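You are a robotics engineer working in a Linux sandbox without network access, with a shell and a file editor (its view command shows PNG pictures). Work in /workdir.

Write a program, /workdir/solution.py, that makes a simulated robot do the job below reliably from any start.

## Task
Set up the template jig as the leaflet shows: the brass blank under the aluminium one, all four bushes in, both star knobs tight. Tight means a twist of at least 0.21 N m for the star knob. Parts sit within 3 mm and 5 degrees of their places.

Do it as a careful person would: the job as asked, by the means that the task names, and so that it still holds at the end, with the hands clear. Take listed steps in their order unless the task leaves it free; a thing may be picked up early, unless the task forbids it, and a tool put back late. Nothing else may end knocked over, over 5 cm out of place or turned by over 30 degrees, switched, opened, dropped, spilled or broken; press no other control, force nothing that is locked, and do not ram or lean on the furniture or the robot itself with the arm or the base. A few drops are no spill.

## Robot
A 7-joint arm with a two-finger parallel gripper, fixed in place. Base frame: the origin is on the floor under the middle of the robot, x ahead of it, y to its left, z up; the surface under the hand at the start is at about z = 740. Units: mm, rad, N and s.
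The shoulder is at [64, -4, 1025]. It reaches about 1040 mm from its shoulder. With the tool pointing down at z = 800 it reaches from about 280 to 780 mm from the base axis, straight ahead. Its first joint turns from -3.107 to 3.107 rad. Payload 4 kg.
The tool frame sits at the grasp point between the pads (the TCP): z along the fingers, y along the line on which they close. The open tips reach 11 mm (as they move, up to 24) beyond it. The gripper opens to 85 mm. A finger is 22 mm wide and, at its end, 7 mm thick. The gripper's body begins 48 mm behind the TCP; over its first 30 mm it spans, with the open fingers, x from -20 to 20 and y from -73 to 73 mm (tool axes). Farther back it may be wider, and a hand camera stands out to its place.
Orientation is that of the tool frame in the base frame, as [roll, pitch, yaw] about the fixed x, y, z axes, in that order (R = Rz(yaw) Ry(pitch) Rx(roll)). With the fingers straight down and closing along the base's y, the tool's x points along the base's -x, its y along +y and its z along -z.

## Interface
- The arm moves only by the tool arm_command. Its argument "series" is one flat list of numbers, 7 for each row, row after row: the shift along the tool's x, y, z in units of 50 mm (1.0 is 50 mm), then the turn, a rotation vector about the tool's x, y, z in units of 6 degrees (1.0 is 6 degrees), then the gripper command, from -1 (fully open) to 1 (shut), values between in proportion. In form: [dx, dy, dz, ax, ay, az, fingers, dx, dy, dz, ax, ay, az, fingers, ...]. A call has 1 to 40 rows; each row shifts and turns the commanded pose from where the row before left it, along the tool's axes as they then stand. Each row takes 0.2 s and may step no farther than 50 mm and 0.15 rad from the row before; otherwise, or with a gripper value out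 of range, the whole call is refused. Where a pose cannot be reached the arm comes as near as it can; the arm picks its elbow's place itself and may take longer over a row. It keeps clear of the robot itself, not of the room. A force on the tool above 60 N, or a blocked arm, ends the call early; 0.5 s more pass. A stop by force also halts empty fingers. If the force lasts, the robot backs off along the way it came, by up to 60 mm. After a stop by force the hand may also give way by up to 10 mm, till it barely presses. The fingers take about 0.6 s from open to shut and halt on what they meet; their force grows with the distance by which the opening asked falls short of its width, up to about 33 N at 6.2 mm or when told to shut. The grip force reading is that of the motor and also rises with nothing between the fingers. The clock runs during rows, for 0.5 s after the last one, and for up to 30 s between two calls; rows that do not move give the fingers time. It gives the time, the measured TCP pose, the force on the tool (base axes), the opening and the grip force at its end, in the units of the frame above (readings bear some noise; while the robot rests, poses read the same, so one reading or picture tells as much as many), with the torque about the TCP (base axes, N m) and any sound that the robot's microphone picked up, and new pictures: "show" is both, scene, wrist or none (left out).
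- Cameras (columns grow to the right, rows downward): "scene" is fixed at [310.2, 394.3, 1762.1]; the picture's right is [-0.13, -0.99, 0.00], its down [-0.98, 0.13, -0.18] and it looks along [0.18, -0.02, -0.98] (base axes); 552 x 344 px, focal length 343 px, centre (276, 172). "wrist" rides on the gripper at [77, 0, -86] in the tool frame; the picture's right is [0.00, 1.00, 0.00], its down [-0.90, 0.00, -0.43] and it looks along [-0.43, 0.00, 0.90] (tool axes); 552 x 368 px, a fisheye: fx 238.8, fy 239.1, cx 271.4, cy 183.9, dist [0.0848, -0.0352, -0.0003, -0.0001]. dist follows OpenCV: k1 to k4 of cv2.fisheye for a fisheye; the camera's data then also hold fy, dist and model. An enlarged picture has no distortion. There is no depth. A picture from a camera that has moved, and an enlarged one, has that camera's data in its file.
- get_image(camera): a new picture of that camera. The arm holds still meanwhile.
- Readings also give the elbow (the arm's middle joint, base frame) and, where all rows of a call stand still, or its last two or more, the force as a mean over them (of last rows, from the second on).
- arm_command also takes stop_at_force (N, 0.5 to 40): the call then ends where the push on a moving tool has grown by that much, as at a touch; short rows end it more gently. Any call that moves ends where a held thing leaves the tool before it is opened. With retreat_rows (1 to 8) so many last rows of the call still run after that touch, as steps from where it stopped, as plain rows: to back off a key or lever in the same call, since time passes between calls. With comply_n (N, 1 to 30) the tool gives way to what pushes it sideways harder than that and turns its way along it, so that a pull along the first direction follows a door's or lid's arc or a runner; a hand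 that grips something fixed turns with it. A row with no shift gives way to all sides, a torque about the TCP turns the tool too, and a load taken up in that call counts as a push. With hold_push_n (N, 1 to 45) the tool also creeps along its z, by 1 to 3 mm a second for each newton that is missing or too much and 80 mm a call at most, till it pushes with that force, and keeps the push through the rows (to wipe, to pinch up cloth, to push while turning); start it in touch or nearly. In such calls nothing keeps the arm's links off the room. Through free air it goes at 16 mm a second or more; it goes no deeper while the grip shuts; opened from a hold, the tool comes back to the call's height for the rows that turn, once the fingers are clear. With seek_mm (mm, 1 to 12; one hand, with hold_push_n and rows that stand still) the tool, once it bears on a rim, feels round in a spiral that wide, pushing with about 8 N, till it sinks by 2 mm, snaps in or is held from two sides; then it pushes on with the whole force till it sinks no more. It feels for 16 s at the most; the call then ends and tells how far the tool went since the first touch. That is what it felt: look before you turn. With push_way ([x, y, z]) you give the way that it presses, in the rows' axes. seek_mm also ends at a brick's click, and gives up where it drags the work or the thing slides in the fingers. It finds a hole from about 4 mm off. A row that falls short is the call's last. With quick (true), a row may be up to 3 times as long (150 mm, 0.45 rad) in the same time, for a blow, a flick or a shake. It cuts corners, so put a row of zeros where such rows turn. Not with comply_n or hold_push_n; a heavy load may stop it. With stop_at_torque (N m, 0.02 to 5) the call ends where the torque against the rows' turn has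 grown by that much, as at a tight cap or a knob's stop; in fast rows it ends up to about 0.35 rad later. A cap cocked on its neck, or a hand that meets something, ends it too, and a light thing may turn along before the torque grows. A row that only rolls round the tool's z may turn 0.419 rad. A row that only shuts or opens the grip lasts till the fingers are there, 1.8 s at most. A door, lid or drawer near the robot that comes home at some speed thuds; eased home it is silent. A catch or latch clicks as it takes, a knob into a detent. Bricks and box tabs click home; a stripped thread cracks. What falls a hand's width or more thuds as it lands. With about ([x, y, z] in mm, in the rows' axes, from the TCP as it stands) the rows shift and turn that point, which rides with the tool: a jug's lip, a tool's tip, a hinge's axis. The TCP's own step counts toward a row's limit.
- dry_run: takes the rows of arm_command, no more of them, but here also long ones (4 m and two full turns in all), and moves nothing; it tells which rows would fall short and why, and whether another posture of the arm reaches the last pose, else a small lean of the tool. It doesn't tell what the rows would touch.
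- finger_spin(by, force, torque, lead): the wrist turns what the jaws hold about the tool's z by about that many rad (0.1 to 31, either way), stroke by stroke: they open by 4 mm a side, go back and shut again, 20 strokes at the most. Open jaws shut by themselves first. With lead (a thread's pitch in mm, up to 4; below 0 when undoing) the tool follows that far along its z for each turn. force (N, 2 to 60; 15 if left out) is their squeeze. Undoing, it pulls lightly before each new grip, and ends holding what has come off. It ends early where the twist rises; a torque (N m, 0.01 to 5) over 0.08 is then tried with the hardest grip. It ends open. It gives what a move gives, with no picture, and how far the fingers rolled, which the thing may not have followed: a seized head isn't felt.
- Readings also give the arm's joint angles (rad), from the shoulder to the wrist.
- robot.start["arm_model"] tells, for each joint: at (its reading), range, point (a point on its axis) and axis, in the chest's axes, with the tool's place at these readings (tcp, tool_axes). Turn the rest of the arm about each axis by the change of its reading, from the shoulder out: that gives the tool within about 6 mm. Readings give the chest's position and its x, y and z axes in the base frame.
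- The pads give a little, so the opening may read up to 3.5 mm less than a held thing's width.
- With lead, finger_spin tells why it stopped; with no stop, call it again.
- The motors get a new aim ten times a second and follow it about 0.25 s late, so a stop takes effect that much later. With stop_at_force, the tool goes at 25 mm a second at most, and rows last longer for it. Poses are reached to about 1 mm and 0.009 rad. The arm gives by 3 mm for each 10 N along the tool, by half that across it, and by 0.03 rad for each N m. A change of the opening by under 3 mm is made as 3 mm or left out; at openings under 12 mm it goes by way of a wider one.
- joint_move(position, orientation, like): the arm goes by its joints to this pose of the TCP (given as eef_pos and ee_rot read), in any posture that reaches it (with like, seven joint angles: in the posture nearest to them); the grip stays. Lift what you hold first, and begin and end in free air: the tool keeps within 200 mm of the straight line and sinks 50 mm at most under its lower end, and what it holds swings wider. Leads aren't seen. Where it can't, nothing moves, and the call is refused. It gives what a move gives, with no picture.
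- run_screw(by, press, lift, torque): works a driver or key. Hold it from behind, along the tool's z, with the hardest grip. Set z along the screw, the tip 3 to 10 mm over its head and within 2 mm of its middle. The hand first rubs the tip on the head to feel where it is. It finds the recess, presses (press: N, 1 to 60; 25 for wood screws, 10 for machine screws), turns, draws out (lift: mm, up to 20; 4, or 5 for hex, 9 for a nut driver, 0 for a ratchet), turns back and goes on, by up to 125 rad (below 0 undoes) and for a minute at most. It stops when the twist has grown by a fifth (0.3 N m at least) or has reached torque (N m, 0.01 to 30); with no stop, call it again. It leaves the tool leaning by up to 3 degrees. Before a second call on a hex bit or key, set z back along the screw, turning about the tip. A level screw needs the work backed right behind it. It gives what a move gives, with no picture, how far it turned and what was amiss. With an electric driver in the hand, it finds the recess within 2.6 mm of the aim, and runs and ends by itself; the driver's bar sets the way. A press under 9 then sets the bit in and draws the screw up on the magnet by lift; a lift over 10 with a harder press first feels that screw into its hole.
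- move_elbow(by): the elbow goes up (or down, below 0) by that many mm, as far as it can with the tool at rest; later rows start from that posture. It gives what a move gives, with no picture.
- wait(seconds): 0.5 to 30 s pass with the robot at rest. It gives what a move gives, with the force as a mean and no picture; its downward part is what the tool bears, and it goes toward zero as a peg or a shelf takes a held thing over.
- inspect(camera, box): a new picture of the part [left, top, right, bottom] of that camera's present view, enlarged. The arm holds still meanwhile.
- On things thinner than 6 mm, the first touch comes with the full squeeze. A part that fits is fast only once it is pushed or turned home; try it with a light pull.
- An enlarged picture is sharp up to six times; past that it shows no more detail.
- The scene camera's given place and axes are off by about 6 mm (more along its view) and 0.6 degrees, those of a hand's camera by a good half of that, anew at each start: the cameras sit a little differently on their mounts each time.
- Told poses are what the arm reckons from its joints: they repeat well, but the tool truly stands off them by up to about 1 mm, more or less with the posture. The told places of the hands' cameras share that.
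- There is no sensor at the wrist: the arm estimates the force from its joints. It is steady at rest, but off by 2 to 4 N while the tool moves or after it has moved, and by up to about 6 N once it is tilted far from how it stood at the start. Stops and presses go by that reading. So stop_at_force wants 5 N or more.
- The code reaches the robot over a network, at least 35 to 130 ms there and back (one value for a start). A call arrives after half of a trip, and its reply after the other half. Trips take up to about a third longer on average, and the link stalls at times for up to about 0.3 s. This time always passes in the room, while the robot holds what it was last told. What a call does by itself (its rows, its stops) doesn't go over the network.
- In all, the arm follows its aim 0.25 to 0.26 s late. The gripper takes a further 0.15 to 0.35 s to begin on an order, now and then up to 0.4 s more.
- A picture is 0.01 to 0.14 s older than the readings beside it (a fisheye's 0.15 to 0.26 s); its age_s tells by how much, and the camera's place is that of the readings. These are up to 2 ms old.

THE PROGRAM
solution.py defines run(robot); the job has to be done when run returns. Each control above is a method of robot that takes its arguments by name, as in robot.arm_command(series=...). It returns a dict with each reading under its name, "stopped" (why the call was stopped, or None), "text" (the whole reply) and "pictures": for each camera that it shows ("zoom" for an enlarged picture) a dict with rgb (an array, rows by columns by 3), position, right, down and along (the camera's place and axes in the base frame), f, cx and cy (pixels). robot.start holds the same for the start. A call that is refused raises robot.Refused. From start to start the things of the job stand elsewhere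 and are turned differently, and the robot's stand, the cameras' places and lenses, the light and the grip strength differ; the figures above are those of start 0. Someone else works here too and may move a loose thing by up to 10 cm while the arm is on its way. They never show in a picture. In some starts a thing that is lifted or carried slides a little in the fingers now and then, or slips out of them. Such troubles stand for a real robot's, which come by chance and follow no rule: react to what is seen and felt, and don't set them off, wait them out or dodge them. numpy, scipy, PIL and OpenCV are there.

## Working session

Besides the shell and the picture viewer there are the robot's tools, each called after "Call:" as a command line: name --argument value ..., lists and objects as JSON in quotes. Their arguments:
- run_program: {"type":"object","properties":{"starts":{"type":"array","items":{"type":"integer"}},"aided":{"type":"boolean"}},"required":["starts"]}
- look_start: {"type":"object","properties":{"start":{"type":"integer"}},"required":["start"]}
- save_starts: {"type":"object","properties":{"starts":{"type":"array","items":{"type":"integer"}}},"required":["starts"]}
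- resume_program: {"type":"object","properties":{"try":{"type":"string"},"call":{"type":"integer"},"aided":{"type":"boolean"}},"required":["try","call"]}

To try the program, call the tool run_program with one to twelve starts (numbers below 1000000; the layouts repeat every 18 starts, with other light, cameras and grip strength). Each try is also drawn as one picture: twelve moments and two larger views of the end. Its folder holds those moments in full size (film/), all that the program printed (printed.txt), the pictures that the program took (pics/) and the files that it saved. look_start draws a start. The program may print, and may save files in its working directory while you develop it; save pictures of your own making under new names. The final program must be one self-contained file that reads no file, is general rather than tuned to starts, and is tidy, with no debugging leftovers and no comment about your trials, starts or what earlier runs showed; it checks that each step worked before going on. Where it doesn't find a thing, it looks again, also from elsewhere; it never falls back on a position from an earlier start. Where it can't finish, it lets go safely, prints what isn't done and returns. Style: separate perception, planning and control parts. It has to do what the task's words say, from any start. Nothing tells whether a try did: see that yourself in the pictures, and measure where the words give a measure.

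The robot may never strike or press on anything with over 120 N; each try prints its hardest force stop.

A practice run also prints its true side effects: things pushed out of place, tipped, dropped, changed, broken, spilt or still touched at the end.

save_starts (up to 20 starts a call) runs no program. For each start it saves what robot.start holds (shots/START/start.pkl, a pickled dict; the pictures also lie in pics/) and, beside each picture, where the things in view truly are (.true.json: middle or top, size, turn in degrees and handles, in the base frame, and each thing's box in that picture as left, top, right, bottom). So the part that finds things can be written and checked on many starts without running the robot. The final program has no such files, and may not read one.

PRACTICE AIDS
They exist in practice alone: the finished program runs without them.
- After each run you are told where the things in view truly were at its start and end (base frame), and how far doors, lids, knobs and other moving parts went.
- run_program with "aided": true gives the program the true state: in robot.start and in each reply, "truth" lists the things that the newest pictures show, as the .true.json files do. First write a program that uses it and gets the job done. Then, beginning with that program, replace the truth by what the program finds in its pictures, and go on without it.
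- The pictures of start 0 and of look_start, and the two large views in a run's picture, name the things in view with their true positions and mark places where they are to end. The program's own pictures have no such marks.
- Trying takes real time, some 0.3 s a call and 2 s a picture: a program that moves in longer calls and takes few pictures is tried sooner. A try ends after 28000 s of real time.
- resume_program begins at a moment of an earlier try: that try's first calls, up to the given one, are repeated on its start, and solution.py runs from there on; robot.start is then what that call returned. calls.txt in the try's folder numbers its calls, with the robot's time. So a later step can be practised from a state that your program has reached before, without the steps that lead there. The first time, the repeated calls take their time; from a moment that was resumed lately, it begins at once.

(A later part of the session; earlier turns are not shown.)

```bash
cd /workdir; cat src/3_planning.py
```

```text
# ======================================================================================== planning

SHOULDER = np.array([60.0, 0.0, 1025.0])
UPPER_ARM, FOREARM, WRIST_TO_TCP = 420.8, 314.4, 309.5
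FINGER_PLAY = (6.0, 3.0)  # the gaps that may be left between each pad and a part, the roomier first
GRASP_DEPTHS = (-5.5, -4, -2.5, -1, 0.6, 2, 3.5, 5, 6.5, 8.5, 11)  # how far the tips pass the middle of a grip
SIGHT = np.array([-np.sin(0.14), 0, np.cos(0.14)])  # in the tool frame: the middle of the camera's free field


def downward(heading, pitch=0.0):
    """Fingers down, with the camera's side toward the heading; a pitch swings the fingers that way."""
    return yawed(heading) @ rolled(np.pi) @ pitched(pitch)


def bearing(points):
    return np.arctan2(points[..., 1] - SHOULDER[1], points[..., 0] - SHOULDER[0])


def drawn_in(outward, radius, height):
    """Fingers down, so far out from the shoulder and so high over it."""
    return pose(SHOULDER) @ yawed(outward) @ pose((radius, 0, height)) @ downward(0)


def lean_of(tools):
    return np.arccos(np.clip(-tools[..., 2, 2], -1, 1))


def wrist_of(tools):
    return tools[..., :3, 3] - WRIST_TO_TCP * tools[..., :3, 2]


def swivel_of(tools):
    """How far the camera's side is turned from pointing away from the robot, leaving aside any lean."""
    heading = np.arctan2(tools[..., 1, 0] + tools[..., 0, 1], tools[..., 0, 0] - tools[..., 1, 1])
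    return wrap(heading - bearing(wrist_of(tools)))


def strain(tools):
    """How awkward each tool pose is for the arm with its elbow up; infinite where it is out of reach."""
    along, wrist, swivel = tools[:, :3, 2], wrist_of(tools), swivel_of(tools)
    span, outward = norm(wrist - SHOULDER, axis=1), bearing(wrist)
    bent = np.arccos(np.clip((span ** 2 + FOREARM ** 2 - UPPER_ARM ** 2) / (2 * span * FOREARM), -1, 1))
    slope = np.arcsin((wrist[:, 2] - SHOULDER[2]) / span) - bent
    forearm = np.stack([np.cos(slope) * np.cos(outward), np.cos(slope) * np.sin(outward), np.sin(slope)], 1)
    hinge = np.cross(forearm, along)
    bend = np.arctan2(norm(hinge, axis=1), (forearm * along).sum(1))
    hinge /= np.maximum(norm(hinge, axis=1, keepdims=True), 1e-9)
    twist = np.arccos(np.clip(hinge[:, 1] * np.cos(outward) - hinge[:, 0] * np.sin(outward), -1, 1))
    roll = np.arctan2((hinge * tools[:, :3, 0]).sum(1), -(hinge * tools[:, :3, 1]).sum(1))
    roll = np.maximum(np.abs(swivel + wrap(roll - swivel)), np.abs(swivel))
    radius = norm((wrist - SHOULDER)[:, :2], axis=1)
    cost = (lean_of(tools) / 0.6) ** 2 + 0.05 * roll + 4 * np.maximum(roll - 2.2, 0)
    for value, easy, limit in ((span, 690, 722), (span, 330, 285), (radius, 240, 170), (bend, 1.6, 1.9),
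                               (bend, 0.55, 0.3), (twist, 0.9, 1.7), (roll, 1.7, 3.0), (lean_of(tools), 1.0, 1.25)):
        used = np.maximum((value - easy) / (limit - easy), 0)
        cost = cost + np.where(used > 1, np.inf, 2 * used ** 2)
    return cost


@lru_cache(maxsize=None)
def hand_points(opening, play):
    """Points all over the hand in the tool frame, closest together at the fingers."""
    fingers = finger_prisms(opening, play)
    tip = finger_tip(opening)
    points = np.vstack([prism.shell(5) for prism in fingers[:4]] + [prism.shell(14) for prism in fingers[4:]]
                       + [PALM.shell(20)] + [prism.shell(30) for prism in WRIST])
    return points[(points[:, 2] > tip - 13) | (np.abs(points[:, 0]) > 8.9) | (points[:, 2] < tip - 37)]


class Terrain:
    """How high things stand over the bench, as a map with 1 mm cells."""
    MARGINS = (1, 3, 6)

    def __init__(self, ground, things):
        self.ground, self.inward = ground, inv(ground.frame)
        heights = np.zeros(ground.walls.shape, np.float32)
        blocks = [(carry(self.inward @ thing.pose, np.vstack([prism.rim(z)[0] for z in (prism.low, prism.high)])))
                  for thing in things for prism in thing.shape.prisms]
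        for block in sorted(blocks, key=lambda block: block[:, 2].max()):
            outline = cv2.convexHull(np.rint((block[:, :2] + BenchMap.HALF) * 16).astype(np.int32))
            cv2.fillConvexPoly(heights, outline, float(block[:, 2].max()), shift=4)
        self.heights = heights
        self.layers = [np.maximum(cv2.dilate(heights, disc(margin)), ground.backdrop) for margin in self.MARGINS]
        self.layers[1:] = [np.maximum(layer, ground.clutter) for layer in self.layers[1:]]

    def depths(self, poses, points):
        """For each margin, pose and point of it: how deeply the point lies under the top of what stands there."""
        local = carry(self.inward @ poses, points)
        cells = np.clip(np.rint(local[..., :2]).astype(int) + BenchMap.HALF, 0, 2 * BenchMap.HALF)
        return np.array([layer[cells[..., 1], cells[..., 0]] - local[..., 2] for layer in self.layers])

    def rises(self, poses, points):
        """For each margin and pose: how far the points would have to rise to be clear."""
        return self.depths(poses, points).max(-1)

    def bears(self, part):
        """Whether a part can rest where it was seen: neither in the air nor sunk into the table."""
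        return (self.rises(part.pose[None], np.vstack([part.shape.rims[0], part.shape.shell]))[1, 0] > -4
                and carry(self.inward, part.outline)[:, 2].min() > -3)

    def settled(self, part):
        """The pose nearest to a part's in which it would rest on level ground."""
        axis = part.pose[:3, 2]
        tilt = np.arccos(np.clip(axis[2], -1, 1))
        rests = np.radians([0, *part.shape.tilts, *[180] * part.shape.flips])
        hinge = np.cross(UP, axis) / max(np.sin(tilt), 1e-9)
        level = nudged(part.pose, np.r_[0, 0, 0, hinge * (rests[np.abs(rests - tilt).argmin()] - tilt)],
                       pose(part.middle))
        return Thing(part.shape, raised(level, self.rises(level[None], part.shape.rims[0])[0, 0]))

    def costs(self, tools, points, leeway=0.0):
        """The cost of each tool pose, and by how much of the leeway it must stop short to stay clear."""
        costs, short = strain(tools), np.zeros(len(tools))
        reachable = np.flatnonzero(np.isfinite(costs))
        if len(reachable):
            tight, *roomy = np.maximum(self.rises(tools[reachable], points) + 0.8, 0)
            crowding = sum(weight * np.minimum(rise - tight, 4) for weight, rise in zip((0.8, 0.3), roomy))
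            lifted = strain(raised(tools[reachable], 60))
            costs[reachable] += np.where((tight > leeway) | np.isinf(lifted), np.inf, 0.15 * tight + crowding)
            short[reachable] = tight
        return costs, short

    def free_spots(self, near, count=3):
        """Roomy, well reached points on the bare table, some way apart."""
        taken = (self.heights > 0) | (self.ground.clutter > 0) | self.ground.walls | ~self.ground.table
        room = cv2.distanceTransform((~taken).astype(np.uint8), cv2.DIST_L2, 5)[::8, ::8]
        cells = np.argwhere(room > 30)
        spots = carry(self.ground.frame, np.c_[cells[:, ::-1] * 8 - BenchMap.HALF, np.zeros(len(cells))])
        costs = (0.15 * norm(spots - near, axis=1) + 0.6 * np.abs(norm((spots - SHOULDER)[:, :2], axis=1) - 520)
                 - 3 * np.minimum(room[tuple(cells.T)], 70))
        chosen = []
        while len(chosen) < count and np.isfinite(costs).any():
            chosen.append(spots[costs.argmin()])
            costs[norm(spots - chosen[-1], axis=1) < 70] = np.inf
        return chosen


class Ground:
    """A BenchMap in 1 mm cells, with whatever low things the surveyed parts do not account for."""
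    WALL = 1e4
    STEEPNESS = 2.6  # a leaflet leans back from its near edge, and rises by less than this for each mm

    def __init__(self, bench, parts):
        def fine(mask):
            return np.kron(mask, np.ones((BenchMap.STEP,) * 2, bool))[:2 * BenchMap.HALF + 1, :2 * BenchMap.HALF + 1]

        self.frame, self.walls = bench.frame, fine(bench.walls)
        table = fine(bench.table).astype(np.uint8)
        for part in parts:
            outline = carry(inv(self.frame) @ part.pose, part.shape.rims[0])[:, :2] + BenchMap.HALF
            hull = cv2.convexHull(outline.astype(np.int32))
            cv2.fillConvexPoly(table, hull, 1)
            cv2.polylines(table, [hull], True, 1, 30)
        self.table = table > 0
        self.clutter = np.float32(BATTEN_HEIGHT) * ~self.table
        depth = cv2.dilate(np.cumsum(self.walls, axis=0, dtype=np.float32), np.ones((1, 61), np.uint8))
        self.backdrop = self.walls * np.where(depth < 120, 10 + self.STEEPNESS * depth, np.float32(self.WALL))


@dataclass(frozen=True, eq=False)
class Grasp:
    tool: np.ndarray  # in the part's frame
    turn: np.ndarray  # what the closing jaws do to the part
    width: float
    play: float
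    cost: float


@lru_cache(maxsize=None)
def grasps(shape):
    """The ways to hold a shape, the best first. The more of a grip's faces lies well inside the pads, the better."""
    found = []
    for grip in shape.grips:
        face = np.array(list(product(np.arange(-grip.half_x, grip.half_x + 1), [0],
                                     np.linspace(-grip.half_z, grip.half_z, 11))))
        leans = np.radians(np.arange(-168, 181, 12) if shape.tilts else np.arange(-48, 49, 12))
        if shape.turns > 2 and grip.frame[2, 2] < 0.5:  # the ends of a round part are alike at every lean
            leans = np.radians([0, 30])
        steps = int((grip.half_x - 7) // 7) if grip.half_x > 20 else 3
        offsets = [(7 * step, 0) if grip.half_x > 20 else (0, 3 * step) for step in range(-steps, steps + 1)]
        holds = []
        for lean, (slide, aside), depth in product(leans, offsets, GRASP_DEPTHS):
            tool = pose((slide, 0, 0)) @ downward(0, lean) @ pose((aside, 0, depth - finger_tip(grip.width)))
            x, _, z = carry(inv(tool), face).T
            inside = np.clip(np.minimum(PAD_HALF - np.abs(x), finger_tip(grip.width) - z) / 4, 0, 1)
            holds.append((tool, lean, slide + aside, inside.sum()))
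        full = max(cover for _, lean, _, cover in holds if lean == 0)
        for (tool, lean, offset, cover), skew in product(holds, shape.skews):
            if cover > 0.12 * full:
                cost = grip.cost + (offset / 15) ** 2 + 0.8 * (lean != 0) + 5 * (skew != 0)
                cost += 4 * max(1 - cover / full, 0)
                turn = nudged(np.eye(4), np.r_[0, 0, 0, skew * UP], grip.frame @ pose((offset, 0, 0)))
                found += [Grasp(grip.frame @ tool, turn, grip.width, play, cost + 1.5 * snug)
                          for snug, play in enumerate(FINGER_PLAY) if grip.width + 2 * play < FULL_OPENING]
    return sorted(found, key=lambda grasp: grasp.cost)


@dataclass
class Transfer:
    """One pick and place: the part's pose, up to symmetry, before and after, and the grasp that joins them."""
    start: np.ndarray
    goal: np.ndarray
    grasp: Grasp
    cost: float
    short: float         # how far over the goal the fingers may have to let go
    final: bool = False  # whether the goal is its seat; else it is only set down, to be gripped anew

    @property
    def pick(self):
        return self.start @ self.grasp.tool


def best_transfer(terrain, part, goals, leeway, shunned, limit=np.inf):
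    """The cheapest way to take a part to one of some poses, shunning picks like those that have failed."""
    alike = part.pose @ part.shape.symmetries
    turning = 0.1 * np.arccos(np.clip(alike[:, :3, 0] @ goals[:, :3, 0].T, -1, 1))
    best = None
    for grasp in grasps(part.shape):
        if grasp.cost >= limit:
            break
        starts = alike @ grasp.turn
        picks, places = starts @ grasp.tool, goals @ grasp.tool
        if grasp.cost + strain(picks).min() + strain(places).min() >= limit:
            continue
        picking = terrain.costs(picks, hand_points(grasp.width, grasp.play))[0]
        for failed in shunned:
            picking += 3 * ((norm(picks[:, :3, 3] - failed[:3, 3], axis=1) < 12)
                            & (np.abs(picks[:, :3, 1] @ failed[:3, 1]) > 0.9))
        if grasp.cost + picking.min() >= limit:
            continue
        placing, short = terrain.costs(places, hand_points(grasp.width, FINGER_PLAY[1]), leeway)
        totals = grasp.cost + picking[:, None] + placing + turning
        start, goal = np.unravel_index(totals.argmin(), totals.shape)
        if totals[start, goal] < limit:
            limit = totals[start, goal]
            best = Transfer(starts[start], goals[goal], grasp, limit, short[goal])
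    return best


def set_down_poses(terrain, part, tilts):
    """Poses on free spots. A part is laid on its side only so that the hand can come at it aslant, from its top."""
    shape = part.shape
    frames = np.array([pose(spot) @ yawed(heading) for spot in terrain.free_spots(part.middle)
                       for heading in np.arange(18) * np.pi / 9])
    if tilts[0] % 180:
        aslant = [raised(frames @ downward(side * np.pi / 2, side * 0.8), 45) for side in SIDES]
        frames = frames[np.min([terrain.costs(tools, hand_points(20, 0))[0] for tools in aslant], 0).argsort()[:12]]
    rests = [shape.rest(tilt) @ yawed(quarter * np.pi / 2) for tilt in tilts
             for quarter in range(0, 4, 4 // np.gcd(shape.turns, 4) if tilt % 180 else 4)]
    poses = np.array([frame @ rest for frame in frames for rest in rests])
    crowding = terrain.rises(poses, shape.shell)[-1]
    return poses[crowding <= max(crowding.min(), 1)]


def plan_transfer(terrain, part, goal, shunned, choosy):
    """Takes a part to its seat, or else to a free spot from where it can be gripped better; None if neither works.

    There it is stood up if that can be done, else laid on its side, else left upside down.
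    If choosy, the detour is also made where the direct way is merely awkward.
    """
    shape = part.shape
    direct = best_transfer(terrain, part, goal @ shape.symmetries, shape.drop, shunned, 40)
    if direct:
        direct.final = True
        if not choosy or direct.cost < 8:
            return direct
    attitudes = [([0] * (shape is not PIN), 1.5)]
    if not direct:
        attitudes += [([tilt for tilt in shape.tilts if tilt < 180], 6), ([180] * (180 in shape.tilts), 1.5)]
    for tilts, leeway in attitudes:
        aside = tilts and best_transfer(terrain, part, set_down_poses(terrain, part, tilts), leeway, shunned,
                                        direct.cost - 5 if direct else 40)
        if aside:
            return aside
    return direct


class Stranded:
    """A part that cannot be gripped where it lies, as a box round it: x along its length, z = 0 where it rests."""

    def __init__(self, terrain, part):
        body = carry(part.pose, part.shape.shell)
        middle, sizes, angle = cv2.minAreaRect(np.float32(body[:, :2]))
        self.terrain, self.half = terrain, np.array([max(sizes), min(sizes)]) / 2
        self.frame = pose((*middle, body[:, 2].min()), UP * np.radians(angle + 90 * (sizes[0] < sizes[1])))
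        self.body = carry(inv(self.frame), body)

    def hemmed_in(self, at):
        """The share of the ground that is taken under the part, plus that beside its freest stretch."""
        def taken(across):
            points = np.array(list(product(np.arange(-self.half[0], self.half[0] + 4, 4), across, [0])))
            return (self.terrain.depths(at[None], points)[1, 0] > 2).reshape(-1, len(across)).mean(1)

        beside = taken(np.outer(SIDES, self.half[1] + np.arange(0, 20, 4)).ravel())
        return taken(np.linspace(-0.7, 0.7, 5) * self.half[1]).mean() + np.convolve(beside, [1 / 7] * 7, 'valid').min()

    def cost_after(self, contact, stroke):
        """How badly it lies once a point of it has been pushed along. It swings freely, or as it is forced to."""
        lever, forced = contact * [1, 1, 0], np.linspace(-0.4, 0.4, 41)
        swing = np.cross(lever, stroke)[2] / (lever @ lever + self.half @ self.half / 3.5)
        ends = np.array([self.frame @ pose(lever + stroke, UP * turn) @ pose(-lever) for turn in swing + forced])
        core = self.body * np.r_[1 - 2.5 / self.half, 1]
        jams = 60 * np.sqrt(np.mean(self.terrain.depths(ends, core)[0] > 2, axis=1)) + 2 * np.abs(forced)
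        return jams.min() + 40 * self.hemmed_in(ends[jams.argmin()])

    def contacts(self):
        """Frames on top of its outline, all round, with x pointing inward."""
        for side in (yawed(quarter * np.pi / 2) for quarter in range(4)):
            along, across, height = carry(inv(side), self.body).T
            for aside in np.arange(-(across.max() // 7), across.max() / 7) * 7:
                in_path = np.abs(across - aside) < 7
                if in_path.any():
                    rear = along[in_path].min()
                    yield side @ pose((rear, aside, height[in_path & (along < rear + 4)].max()))

    def best_push(self, shunned):
        """The shut hand's pose beside the part, and the level stroke that best pushes it into the open; or None."""
        options = [(np.inf, None)]
        for contact, veer, length in product(self.contacts(), (0, -0.45, 0.45), (15, 30, 50, 75)):
            way = (contact @ yawed(veer))[:3, 0]
            stages = np.array([pose(self.frame[:3, :3] @ way * run) for run in np.linspace(0, length + 5, 9)])
            behind = self.frame @ contact @ pose((-PAD_HALF - 5, 0, finger_tip(0)))
            tool = min((behind @ downward(facing) for facing in (0, np.pi)),  # the fingers push with their flat sides
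                       key=lambda tool: strain(stages @ tool).max())
            depth = -self.terrain.rises(stages @ tool, hand_points(0, 0))[0].max()
            if depth > 2:
                cost = (self.cost_after(contact[:3, 3], way * length) + strain(stages @ tool).max() / 2 + length / 100
                        + sum(2 * (norm((tool - failed)[:2, 3]) < 12) for failed in shunned))
                options.append((cost, (raised(tool, -depth), stages[-1, :3, 3])))
        return min(options, key=lambda option: option[0])[1]


def spinning_pose(knob):
    """The tool square over a knob that stands on its stud, with the pads on two lobes each."""
    tools = pose(knob.middle, UP * heading_of(knob.pose)) @ KNOB.symmetries
    tools = raised(tools @ downward(0), KNOB.height / 2 - 13 + finger_tip(KNOB.grips[0].width))
    return tools[np.argmin(strain(tools) + np.abs(wrap(heading_of(tools) - bearing(knob.middle))))]


def viewpoint(terrain, target, distance, way=-UP):
    """A tool pose from which the wrist camera looks at a point, as nearly along the given way as is easy."""
    turns = [bearing(target) + turn for turn in np.radians(np.arange(-135, 136, 22.5))]
    tools = np.array([aimed(target, distance, downward(turn, pitch))
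                      for turn in turns for pitch in np.arange(-0.45, 1.1, 0.2)])
    askew = np.arccos(np.clip(tools[:, :3, :3] @ SIGHT @ way, -1, 1))
    costs = terrain.costs(tools, hand_points(FULL_OPENING, 0))[0] + (askew / 0.3) ** 2
    costs[terrain.rises(tools, hand_points(FULL_OPENING, 0))[-1] > -25] = np.inf
    return tools[costs.argmin()] if np.isfinite(costs).any() else None


def aimed(target, distance, turn):
    """The tool, turned as given, with the camera at a distance from the target and the target in its free field."""
    return pose(target) @ turn @ pose(-distance * SIGHT - WRIST[1].centre * [1, 1, 0] + [0, 0, 86])


def blend(start, end):
    """Poses in easy steps from one to the other, turning the way that keeps the wrist within its range."""
    def split(tool):
        axis = np.cross(-UP, tool[:3, 2])
        lean = axis * lean_of(tool) / max(norm(axis), 1e-9)
        return np.r_[tool[:3, 3], lean, bearing(wrist_of(tool)) + swivel_of(tool)]

    first, last = split(start), split(end)
    change = last - first
    rows = max(norm(change[:3]) / 35, norm(change[3:6]) / 0.08 + abs(change[6]) / 0.14, 1)
    return [pose(at[:3], at[3:6]) @ downward(at[6]) for at in np.linspace(first, last, int(np.ceil(rows)) + 1)[1:]]


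def route(terrain, start, end, points):
    """Poses that lead up from the start, across over all that stands on the bench, and down to the end."""
    def through(*stops):
        path = np.array([start] + [step for pair in zip((start, *stops), (*stops, end)) for step in blend(*pair)])
        dense = np.concatenate([path] + [path[:-1] + share * (path[1:] - path[:-1]) for share in (1 / 3, 2 / 3)])
        lowest = carry(dense, points)[..., 2].min(1) - terrain.ground.frame[2, 3]
        rises = np.maximum(terrain.rises(dense, points)[-1], KNOB.height - lowest)
        open_air = rises < Ground.WALL / 2
        path[:, 2, 3] = np.maximum(path[:, 2, 3], (dense[:, 2, 3] + rises + 12)[open_air].max(initial=0))
        return 1000 * np.count_nonzero(~open_air) + path[:, 2, 3].min() + 40 * len(stops), path

    hub = terrain.ground.frame[:3, 3] * [1, 1, 0] + UP * max(start[2, 3], end[2, 3])
    over_hub = [pose(hub, turn_of(tool)) for tool in (start, end)]
    _, path = min(through(), through(over_hub[0]), through(over_hub[1]), through(*over_hub), key=lambda way: way[0])
    climb = blend(start, path[0]) + [path[0]] if path[0][2, 3] > start[2, 3] + 1 else []
    sink = [path[-1]] + blend(path[-1], end) if path[-1][2, 3] > end[2, 3] + 1 else []
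    return climb + list(path[1:]) + sink
```

```bash
cd /workdir; cat src/4_control.py | sed -n 1,300p
```

```text
# ========================================================================================= control

TOUCH = 7.0         # N, at which a guarded move stops
PUSH = 13.0         # N, with which a part is pushed along its chamfers
KNOB_TORQUE = 0.45  # N m; about twice what counts as tight
THREAD_LEAD = 1.25
MOTOR_STEP = np.repeat([1.0, 0.009], 3)  # how finely a pose is reached, in shift and in turn
TABLE_LEVEL = 740.0
ATTEMPTS = 14
SURVEY_SPOTS = ((-240, -110), (0, -110), (240, -110), (240, 150), (0, 150), (-240, 150))  # in the base's frame


class Arm:
    """The robot's controls, in terms of poses. Rows are steps from the commanded pose, the aim."""

    def __init__(self, robot):
        self.robot, self.reading, self.fingers = robot, robot.start, -1.0
        self.aim = self.pose
        self.lens = robot.start['pictures']['wrist']
        self.mount = inv(self.pose) @ camera_pose(self.lens)

    @property
    def pose(self):
        return pose(self.reading['eef_pos'], Rotation.from_euler('xyz', self.reading['ee_rot']).as_rotvec())

    @property
    def opening(self):
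        return self.reading['opening']

    @property
    def twisted(self):
        """Whether the shoulder or the wrist has flipped over, which leaves the joints little range."""
        return np.abs(self.reading['joint angles'])[[2, 4]].max() > 1.75

    def follow(self, poses, still=0, **options):
        """Runs a row to each pose, then some that stand still. Tells why the arm stopped early, if it did."""
        poses = list(poses)
        while poses or still:
            path, poses = [self.aim, *poses[:36]], poses[36:]
            steps = [inv(before) @ after for before, after in zip(path, path[1:])]
            rows = [[*step[:3, 3] / 50, *np.degrees(turn_of(step)) / 6, self.fingers] for step in steps]
            if not poses:
                rows, still = rows + [[0] * 6 + [self.fingers]] * still, 0
            self.reading = self.robot.arm_command(series=np.ravel(rows).tolist(), **options)
            self.aim = self.pose if self.reading['stopped'] else path[-1]
            if self.reading['stopped']:
                return self.reading['stopped']
        return None

    def go(self, goal):
        return self.follow(blend(self.aim, goal), still=2)

    def settle(self, within):
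        """In free air: makes up for a drift of the aim, till the tool is within so many of the motors' steps of it."""
        goal = self.aim
        for _ in range(4):
            drift = inv(goal) @ self.pose
            steps = np.r_[drift[:3, 3], turn_of(drift)] / MOTOR_STEP
            if np.abs(steps).max() < within:
                return True
            made_up = (steps - np.clip(steps / 4, -0.25, 0.25)) * (np.abs(steps) > 0.55) * MOTOR_STEP
            self.aim = goal @ pose(made_up[:3], made_up[3:])
            if self.go(goal):
                break
        self.aim = self.pose
        return False

    def slide(self, shift, force):
        """Goes slowly along a straight line, and stops at a touch."""
        start, count = self.aim, max(1, int(np.ceil(norm(shift) / 4)))
        return self.follow([pose(shift * (i + 1) / count) @ start for i in range(count)], 1, stop_at_force=force)

    def lower(self, depth, force=TOUCH):
        return self.slide(-depth * UP, force)

    def lift(self, height):
        return self.slide(height * UP, 2 * PUSH)

    def seek(self, radius):
        """Feels round for the hole that the held part has just missed."""
        self.follow([], 3, hold_push_n=10, seek_mm=radius, push_way=(-UP @ self.aim[:3, :3]).tolist())
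        self.aim = self.pose

    def spin(self):
        """Turns the knob between the fingers some turns on. Tells whether it has come tight."""
        self.reading = self.robot.finger_spin(by=31, lead=THREAD_LEAD, torque=KNOB_TORQUE, force=20)
        self.aim = self.pose
        return 'twist' in (self.reading['stopped'] or '')

    def aim_fingers(self, opening):
        """Sets the opening that the next move takes on its way."""
        self.fingers = float(np.clip(1 - 2 * opening / FULL_OPENING, -1, 1))

    def grip(self, opening):
        self.aim_fingers(opening)
        self.follow([], still=1)

    def unwind(self, goal):
        """Goes to a pose in free air, and into the plain posture with the elbow up."""
        plain = np.array([bearing(goal[:3, 3]), 0.5, 0, 1.5, 0, 1.1, swivel_of(goal)])
        angles = Rotation.from_matrix(goal[:3, :3]).as_euler('xyz')
        try:
            self.reading = self.robot.joint_move(position=goal[:3, 3].tolist(), orientation=angles.tolist(),
                                                 like=plain.tolist())
        except self.robot.Refused:
            self.aim = self.pose
            self.go(goal)
        else:
            self.aim = self.pose if self.reading['stopped'] else goal
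            self.follow([], still=2)

    def view(self, picture):
        return View(picture, self.pose, self.mount, [hand_at(self.pose, self.opening)])

    def look(self):
        return self.view(self.robot.get_image(camera='wrist')['pictures']['wrist'])

    def zoom(self, points, margin=0.0):
        """An enlarged picture of some points and so many mm round them."""
        seen = carry(inv(self.pose @ self.mount), points)
        pixels, size = lens(self.lens, seen), np.array(self.lens['rgb'].shape[1::-1])
        half = np.ptp(pixels, axis=0).max() / 2 + margin * self.lens['f'] / norm(seen, axis=1).mean()
        half = np.clip(half, 32, size.min() / 2)
        middle = np.clip((pixels.min(0) + pixels.max(0)) / 2, half, size - half)
        box = [int(edge) for edge in (*(middle - half), *(middle + half))]
        return self.view(self.robot.inspect(camera='wrist', box=box)['pictures']['zoom'])

    def scene(self):
        picture = self.robot.get_image(camera='scene')['pictures']['scene']
        return View(picture, camera_pose(picture), np.eye(4))


class Job:
    """What is known of the bench, and the steps of the job."""

    def __init__(self, robot):
        self.arm = Arm(robot)
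        self.base = self.bench = self.ground = None
        self.held, self.transfer = None, None  # the part in the fingers, in the tool's frame, and its plan
        self.lost = {}                         # for a shape that is missing: where it was last, and likely poses
        self.shunned, self.choosy = [], True   # picks that have failed, and whether a detour for comfort is allowed
        self.loose, self.fixtures, self.seated, self.tight = [], [], {}, set()

    # ---------------------------------------------------------------------------- getting about

    def things(self, without=None):
        return [thing for thing in (self.base, *self.fixtures, *self.seated.values(), *self.loose)
                if thing is not without]

    def terrain(self, without=None):
        return Terrain(self.ground, self.things(without))

    def cross_to(self, goal):
        """Goes to a pose, over all that stands on the bench. Tells whether it got there."""
        arm = self.arm
        points = hand_points(round(arm.opening), 0)
        if self.held:
            points = np.vstack([points, carry(self.held.pose, self.held.shape.shell)])
        arrived = not arm.follow(route(self.terrain(), arm.aim, goal, points), still=2) and arm.settle(1.3)
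        self.check_hold()
        return arrived

    def travel(self, goal):
        if self.arm.twisted or not self.cross_to(goal):
            self.regain_posture()
            if not self.cross_to(goal):
                raise Setback('a move fell short')

    def check_hold(self):
        if self.held and self.arm.opening < self.transfer.grasp.width - 6:
            shape, where = self.held.shape, carry(self.arm.pose, self.held.middle)
            self.lost[shape], self.held = (where, [self.transfer.start, self.transfer.goal]), None
            raise Setback(f'the {shape.name} slipped out of the fingers')

    def regain_posture(self):
        """Draws the hand back from the walls, and there undoes whatever twist the arm has got into."""
        home = drawn_in(bearing(self.base.middle), 430, -60)
        self.cross_to(pose(home[:3, 3], turn_of(self.arm.aim)))
        self.arm.unwind(home)

    # ------------------------------------------------------------------------ looking at the bench

    def find_base(self):
        arm = self.arm
        outward = bearing(arm.pose[:3, 3])
        for swing in (None, 0.0, 0.6, -0.6):
            if swing is not None:  # draw the arm out of the scene camera's way
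                arm.unwind(drawn_in(outward + swing, 300, 50))
            view = arm.scene()
            guess = propose(view, BASE, np.r_[SHOULDER[:2], TABLE_LEVEL], 800, 1, step=3.0)[0]
            if guess.score < 0.45:
                continue
            facing = yawed(bearing(guess.middle) - np.pi / 2)
            guess.pose = guess.nearest(facing)
            above = aimed(guess.middle, 390, pose(turn=turn_of(guess.pose)) @ downward(np.pi / 2))
            arm.follow(blend(arm.aim, pose(above[:3, 3], turn_of(arm.aim))))
            arm.unwind(above)
            view = arm.look()
            guess = propose(view, BASE, guess.pose[:3, 3], 60, 1)[0]
            if guess.score > 0.55:
                guess.pose = guess.nearest(facing)
                self.base = refine([view], guess, [6, 6, 6, 0.002, 0.002, 0.05], 4, passes=(3, 2, 1))
                return view
        raise Unfinished('the base is nowhere to be seen')

    def calibrate(self):
        """Looks at the base from all sides, to learn how the camera sits on the hand, and where the walls are."""
        arm = self.arm
        wide, close = [self.find_base()], []
        level = pose(turn=turn_of(self.base.pose))
        for heading, pitch, distance, along in ((0.5, 0.6, 390, 0), (0.5, 0.2, 260, 0), (0, 0.05, 200, 40),
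                                                (0, 0.65, 230, 0), (0.5, 0.7, 200, 0), (1, 0.05, 200, -40),
                                                (1, 0.55, 230, 0)):
            target = carry(self.base.pose, [along, 0, 16])
            if arm.follow(blend(arm.aim, aimed(target, distance, level @ downward(heading * np.pi, pitch))), still=3):
                raise Unfinished('the arm cannot move freely over the base')
            if distance > 300:
                wide.append(arm.look())
            else:
                close.append(arm.zoom(self.base.outline, 10))
        arm.mount, self.base = calibrate(close, self.base)
        if not self.base.seen:
            raise Unfinished('the views of the base do not agree')
        self.bench = BenchMap(self.base.pose)
        for view in wide:
            view.mount = arm.mount
            self.bench.add(view)
        self.ground = Ground(self.bench, [])

    def overlook(self, spot, distance, radius, way=-UP):
        """An enlarged picture of the table round a spot, or None where the arm cannot look there."""
        tool = viewpoint(self.terrain(), spot, distance, way)
        if tool is None:
            return None
        self.arm.aim_fingers(FULL_OPENING)
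        try:
            self.travel(tool)
        except Setback:
            return None
        return self.arm.zoom(spot[None], radius)

    def survey(self):
        """Finds the parts as they are laid out round the base."""
        sightings = []
        for x, y in SURVEY_SPOTS:
            spot = carry(self.base.pose, [x, y, 0])
            view = self.overlook(spot, 340, 180)
            if view:
                self.bench.add(view)
                for shape in {HOLDER, THUMB_NUT, *(seat.shape for seat in SEATS)} - {PIN}:
                    sightings += detect(view, shape, spot + UP * shape.stands[0], 190)
        for thing in distinct(sightings, [self.base]):
            (self.fixtures if thing.shape in (HOLDER, THUMB_NUT) else self.loose).append(thing)
        for holder in [thing for thing in self.fixtures if thing.shape is HOLDER][:1]:
            self.loose += [Thing(PIN, holder.pose @ pose((side * SOCKET_X, 0, 4)), holder.score) for side in SIDES]
        self.fixtures += [Thing(BATTENS, raised(part.pose, -BATTEN_HEIGHT)) for part in self.loose
                          if part.shape in PLATES]
        self.ground = Ground(self.bench, self.things())

    def examine(self, shape, spot, hints, ignored):
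        """Looks at a spot from three sides for a part of a shape, however it lies. Tells whether it is there."""
        ways = [carry(yawed(bearing(spot) + side * 2 * np.pi / 3) @ pitched(-0.55), -UP) for side in (-1, 0, 1)]
        views = [view for way in ways if (view := self.overlook(spot, 175 + shape.radius, shape.span + 35, way))]
        things, terrain = self.things(), self.terrain()
        fresh_views = [view.beyond(things, self.ground.frame, ignored) for view in views]
        found = list(filter(terrain.bears, identify(views, fresh_views, shape, spot, hints, things) if views else []))
        resting = [refine(views, terrain.settled(part), ON_LEVEL, 2, things) for part in found]
        for part in found + resting:
            part.score = borne_out(views, part, things)
        part = max(found + resting, key=lambda part: part.score + 0.05 * (part in resting), default=None)
        if part is None or not part.seen:
            return False
        neighbours = [other for other in self.loose if norm(other.middle - spot) < shape.span + 25]
        self.loose.append(part)
        for other in neighbours:  # the part may have knocked them aside as it fell
            if other.shape not in PLATES and borne_out(views, other, self.things(other)) < 0.3:
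                self.miss(other, other.middle)
        return True

    def leads(self, shape, near, hints):
        """Where to examine for a missing part, with the hints that apply there and what to ignore.

        First come the hints, then whatever looks like the part or has turned up since the survey, then all else.
        """
        walls = self.ground.walls
        surveyed = walls | ~self.ground.table
        for hint in hints:
            if norm((hint[:3, 3] - near)[:2]) < 60:
                yield Thing(shape, hint).middle, [hint], surveyed
        spots = [carry(self.base.pose, [x, y, 0]) for x, y in product((-300, -100, 100, 300), (-160, 20, 200))]
        views = []
        for foot in [np.r_[near[:2], self.base.pose[2, 3]], *sorted(spots, key=lambda spot: norm(spot - near))]:
            spot = foot + 10 * UP
            view = self.overlook(spot, 270, 140)
            if view:
                views.append((view, spot))
                upright = [part for rise in shape.stands for part in detect(view, shape, foot + rise * UP, 140)]
                for part in distinct(upright, self.things()):
```

```bash
cd /workdir; cat src/4_control.py | sed -n 301,560p
```

```text
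                    yield part.middle, [part.pose], surveyed
                for place in novelties(view.beyond(self.things(), self.ground.frame, surveyed), shape, spot, 2):
                    yield place, [], surveyed
        for view, spot in views:
            for place in novelties(view.beyond(self.things(), self.ground.frame, walls), shape, spot, 4):
                yield place, [], walls

    def search(self, shape):
        examined = []
        for spot, hints, ignored in self.leads(shape, *self.lost.pop(shape, (self.base.middle, []))):
            if all(norm(spot - earlier) > 15 + shape.span / 4 for earlier in examined):
                if self.examine(shape, spot, hints, ignored):
                    return
                examined.append(spot)

    # -------------------------------------------------------------------------------- moving a part

    def choose(self, shape):
        """The loose part of a shape that is nearest to the base; first looks for any that is missing."""
        def known():
            return sorted((part for part in self.loose if part.shape is shape), key=lambda part: -part.score)

        needed = sum(seat.shape is shape and seat not in self.seated for seat in SEATS)
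        if len(known()) < needed:
            self.search(shape)
        if not known():
            raise Unfinished(f'no {shape.name} is to be found')
        return min(known()[:needed], key=lambda part: norm(part.middle - self.base.middle))

    def plan(self, part, goal):
        """How to move a part on. One that cannot be gripped where it lies is pushed into the open instead."""
        transfer = plan_transfer(self.terrain(part), part, goal, self.shunned, self.choosy)
        if transfer is None:
            self.push(part)
            raise Setback(f'the {part.shape.name} had to be pushed into the open')
        return transfer

    def push(self, part):
        plan = Stranded(self.terrain(part), part).best_push(self.shunned)
        if plan is None:
            raise Unfinished(f'the {part.shape.name} lies where the hand cannot get at it')
        tool, stroke = plan
        self.shunned.append(tool)
        if self.reach_down(tool, 0, 1.5):
            self.arm.slide(stroke, PUSH)
        self.arm.lift(30)
        self.miss(part, part.middle + (self.arm.pose - tool)[:3, 3] * [1, 1, 0])

    def miss(self, part, near):
        self.loose.remove(part)
        self.lost[part.shape] = near, []

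    def sight(self, part, transfer):
        """Makes sure of a part's place from just before it."""
        grasp = transfer.grasp
        lookout = transfer.pick @ pose((0, 0, -45 - part.shape.radius / 2))
        points = hand_points(grasp.width, grasp.play)
        self.arm.aim_fingers(grasp.width + 2 * grasp.play)
        self.travel(raised(lookout, np.clip(self.terrain().rises(lookout[None], points)[0, 0] + 10, 0, 40)))
        seen = refine([self.arm.zoom(part.outline, 15)], part, ON_LEVEL, 8, self.things(part))
        if seen.score < min(part.shape.sure, 0.75 * part.score):
            self.miss(part, part.middle)
            raise Setback(f'the {part.shape.name} is not where it was seen')
        part.pose = seen.pose

    def reach_down(self, tool, opening, beyond=0.0):
        """Brings the fingers gently down to a pose, or on till they touch. Tells whether they got there."""
        arm = self.arm
        lowest = carry(tool, hand_points(round(opening), 0))[:, 2].min() - self.base.pose[2, 3]
        height = max(KNOB.height + 6 - lowest, 28)
        arm.aim_fingers(opening)
        self.travel(raised(tool, height))
        arm.lower(height + beyond)
        return arm.pose[2, 3] - tool[2, 3] < 2.5

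    def pick(self, part, transfer):
        arm, grasp = self.arm, transfer.grasp
        opening = grasp.width + 2 * grasp.play
        clearance = -self.terrain(part).rises(transfer.pick[None], hand_points(grasp.width, grasp.play))[0, 0]
        scraping = part.shape.height < 7 and clearance < 3  # a thin plate is only caught by tips on the ground
        if self.reach_down(transfer.pick, opening, 7 * scraping):
            arm.grip(0)
            if abs(arm.opening - grasp.width) < 3.5:
                in_tool = inv(arm.pose) @ transfer.start
                in_tool[1, 3] = inv(grasp.tool)[1, 3]  # the jaws centre what they take
                self.loose.remove(part)
                self.held, self.transfer = Thing(part.shape, in_tool), transfer
                arm.lift(20)
                self.check_hold()
                return
            arm.grip(opening)
        self.shunned.append(transfer.pick)
        arm.lift(30)
        raise Setback(f'the fingers did not close on the {part.shape.name}')

    def line_up(self, goal, height, guide):
        """Hovers at a height over a goal and looks at the held part and at what is to guide it.

        Gives the tool's pose that would have the part at its goal, and that goal as it was seen.
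        """
        arm, shape = self.arm, self.held.shape
        self.travel(raised(goal, height) @ inv(self.held.pose))
        outline = np.vstack([carry(at, shape.rims[0]) for at in (goal, arm.pose @ self.held.pose)])
        view = arm.zoom(outline, 30 if shape.radius < 30 else 15)
        seen = in_fingers(view, self.held)
        if seen.score > 0.4:
            self.held = seen
        if guide:
            others = [Thing(shape, arm.pose @ self.held.pose), *self.things(guide)]
            shown = refine([view], guide, [0.5, 0.5, 0.1, 0.0005, 0.0005, 0.003], 2, others)
            if shown.score > 0.25:
                goal = shown.pose @ inv(guide.pose) @ goal
        return goal @ inv(self.held.pose), goal

    def place(self, goal, short, guide=None):
        """Puts the held part at its goal, or within `short` over it, lets go and rises. Gives it as expected."""
        arm, shape = self.arm, self.held.shape
        entry = max(self.terrain().rises(goal[None], np.vstack([shape.rims[0], shape.shell]))[0, 0], 0)
        fitted = entry > 6  # whether it has to be threaded into or onto something
        slack = min(short + 2.5, entry - 3) if fitted else short + 4
        for attempt in range(4):
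            tool, seen = self.line_up(goal, entry + 16, guide)
            arm.go(raised(tool, entry + 4))
            arm.settle(0.65 if fitted else 1.3)
            arm.lower(entry + 5.5, PUSH if fitted and shape not in PLATES else TOUCH)
            self.check_hold()
            if fitted and arm.pose[2, 3] - tool[2, 3] > slack and (attempt or shape not in PLATES):
                arm.seek(2 + attempt)
                self.check_hold()
            if arm.pose[2, 3] - tool[2, 3] <= slack:
                arm.grip(self.transfer.grasp.width + 2 * FINGER_PLAY[1])
                self.held = None
                arm.lift(25)
                return Thing(shape, seen)
            arm.lift(tool[2, 3] + entry + 10 - arm.pose[2, 3])
            self.check_hold()
        raise Setback(f'the {shape.name} does not go down')

    def look_back(self, expected):
        """Backs away from a part that has just been let go, and finds how it stands."""
        arm = self.arm
        arm.aim_fingers(min(arm.opening + 20, FULL_OPENING))
        arm.go(raised(arm.aim, 20) @ pose((0, 0, -15)))
        view = arm.zoom(expected.outline, 20)
        part = refine([view], expected, [1, 1, 2, 0.02, 0.02, 0.08], 4, self.things())
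        if not (part.seen and fits(part, expected.pose)):
            self.lost[part.shape] = expected.middle, [expected.pose]
            raise Setback(f'the {part.shape.name} did not stay as it was put')
        self.loose.append(refine([view], expected, ON_LEVEL, 3, self.things()))
        return self.loose[-1]

    def put_back(self):
        self.shunned.append(self.transfer.pick)
        self.look_back(self.place(self.transfer.start, 0))

    def target(self, seat):
        """Where a seat truly is, and the thing that it is part of: the bushes go by the template."""
        if seat.shape in (SMALL_BUSH, LARGE_BUSH):
            under = next(under for under in SEATS if under.shape is TEMPLATE)
            return self.seated[under].pose @ inv(under.pose) @ seat.pose, self.seated[under]
        return self.base.pose @ seat.pose, self.base

    def fill(self, seat):
        """Brings a part to a seat."""
        goal, guide = self.target(seat)
        self.shunned, self.choosy = [], True
        for _ in range(ATTEMPTS):
            try:
                if self.held:
                    self.put_back()
                part = self.choose(seat.shape)
                if not fits(part, goal):
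                    self.sight(part, self.plan(part, goal))
                    transfer = self.plan(part, goal)
                    self.pick(part, transfer)
                    self.choosy &= transfer.final
                    part = self.look_back(self.place(transfer.goal, transfer.short, guide if transfer.final else None))
                if fits(part, goal):
                    self.loose.remove(part)
                    at = np.r_[part.middle[:2], goal[2, 3]]
                    self.seated[seat] = Thing(seat.shape, pose(at, UP * heading_of(part.nearest(goal))))
                    return
            except Setback as setback:
                print(f'Trying again: {setback}.')
        raise Unfinished(f'the {seat.shape.name} would not go into its place')

    # ------------------------------------------------------------------------------------ the job

    def tighten(self, seat):
        """Spins a knob down its stud until it is tight, and sees that it has come down on the clamp."""
        arm = self.arm
        down = raised(self.base.pose @ seat.pose, -KNOB_TRAVEL)
        for _ in range(3):
            tool = spinning_pose(self.seated[seat])
            twisted = self.reach_down(tool, 44) and any(arm.spin() for _ in range(4))
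            arm.grip(44)
            arm.lift(25)
            knob = self.knob_at(down)
            self.regain_posture()
            if knob.seen:
                self.seated[seat] = knob
                if twisted and fits(knob, down):
                    self.tight.add(seat)
                    return
        raise Unfinished('a star knob does not come tight')

    def knob_at(self, down):
        """A knob on its stud, at whatever height and turn it stands."""
        arm = self.arm
        arm.aim_fingers(FULL_OPENING)
        arm.go(raised(arm.aim, 30))
        view = arm.zoom(carry(down, KNOB.rims[0]), 25)
        tries = [Thing(KNOB, raised(down @ yawed(turn), rise))
                 for rise in (0, KNOB_TRAVEL / 2, KNOB_TRAVEL) for turn in np.arange(6) * np.pi / 18]
        others = [thing for thing in self.things() if thing.shape is not KNOB]
        return max((refine([view], knob, [0.5, 0.5, 2, 0.005, 0.005, 0.1], 2, others) for knob in tries),
                   key=lambda knob: knob.score)

    def assemble(self):
        self.calibrate()
        self.survey()
        for seat in SEATS:
            self.fill(seat)
            if seat.shape is KNOB:
                self.tighten(seat)

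    def withdraw(self):
        """Puts down what is held, and takes the hand clear."""
        arm = self.arm
        if self.held:
            try:
                self.place(self.transfer.start, 0)
            except Setback:
                arm.lower(60)
        self.held = None
        arm.grip(min(arm.opening + 10, FULL_OPENING))
        arm.lift(max(TABLE_LEVEL + 180 - arm.pose[2, 3], 1))

    def undone(self):
        return ([f'{seat.shape.name} not in place' for seat in SEATS if seat not in self.seated]
                + ['star knob not tight' for seat in SEATS if seat.shape is KNOB and seat not in self.tight])


def run(robot):
    job = Job(robot)
    try:
        job.assemble()
    except (Unfinished, Setback, robot.Refused) as trouble:
        print(f'Stopping: {trouble}.')
    job.withdraw()
    print('Not done: ' + '; '.join(job.undone()) if job.undone() else 'The jig is set up and both knobs are tight.')
```

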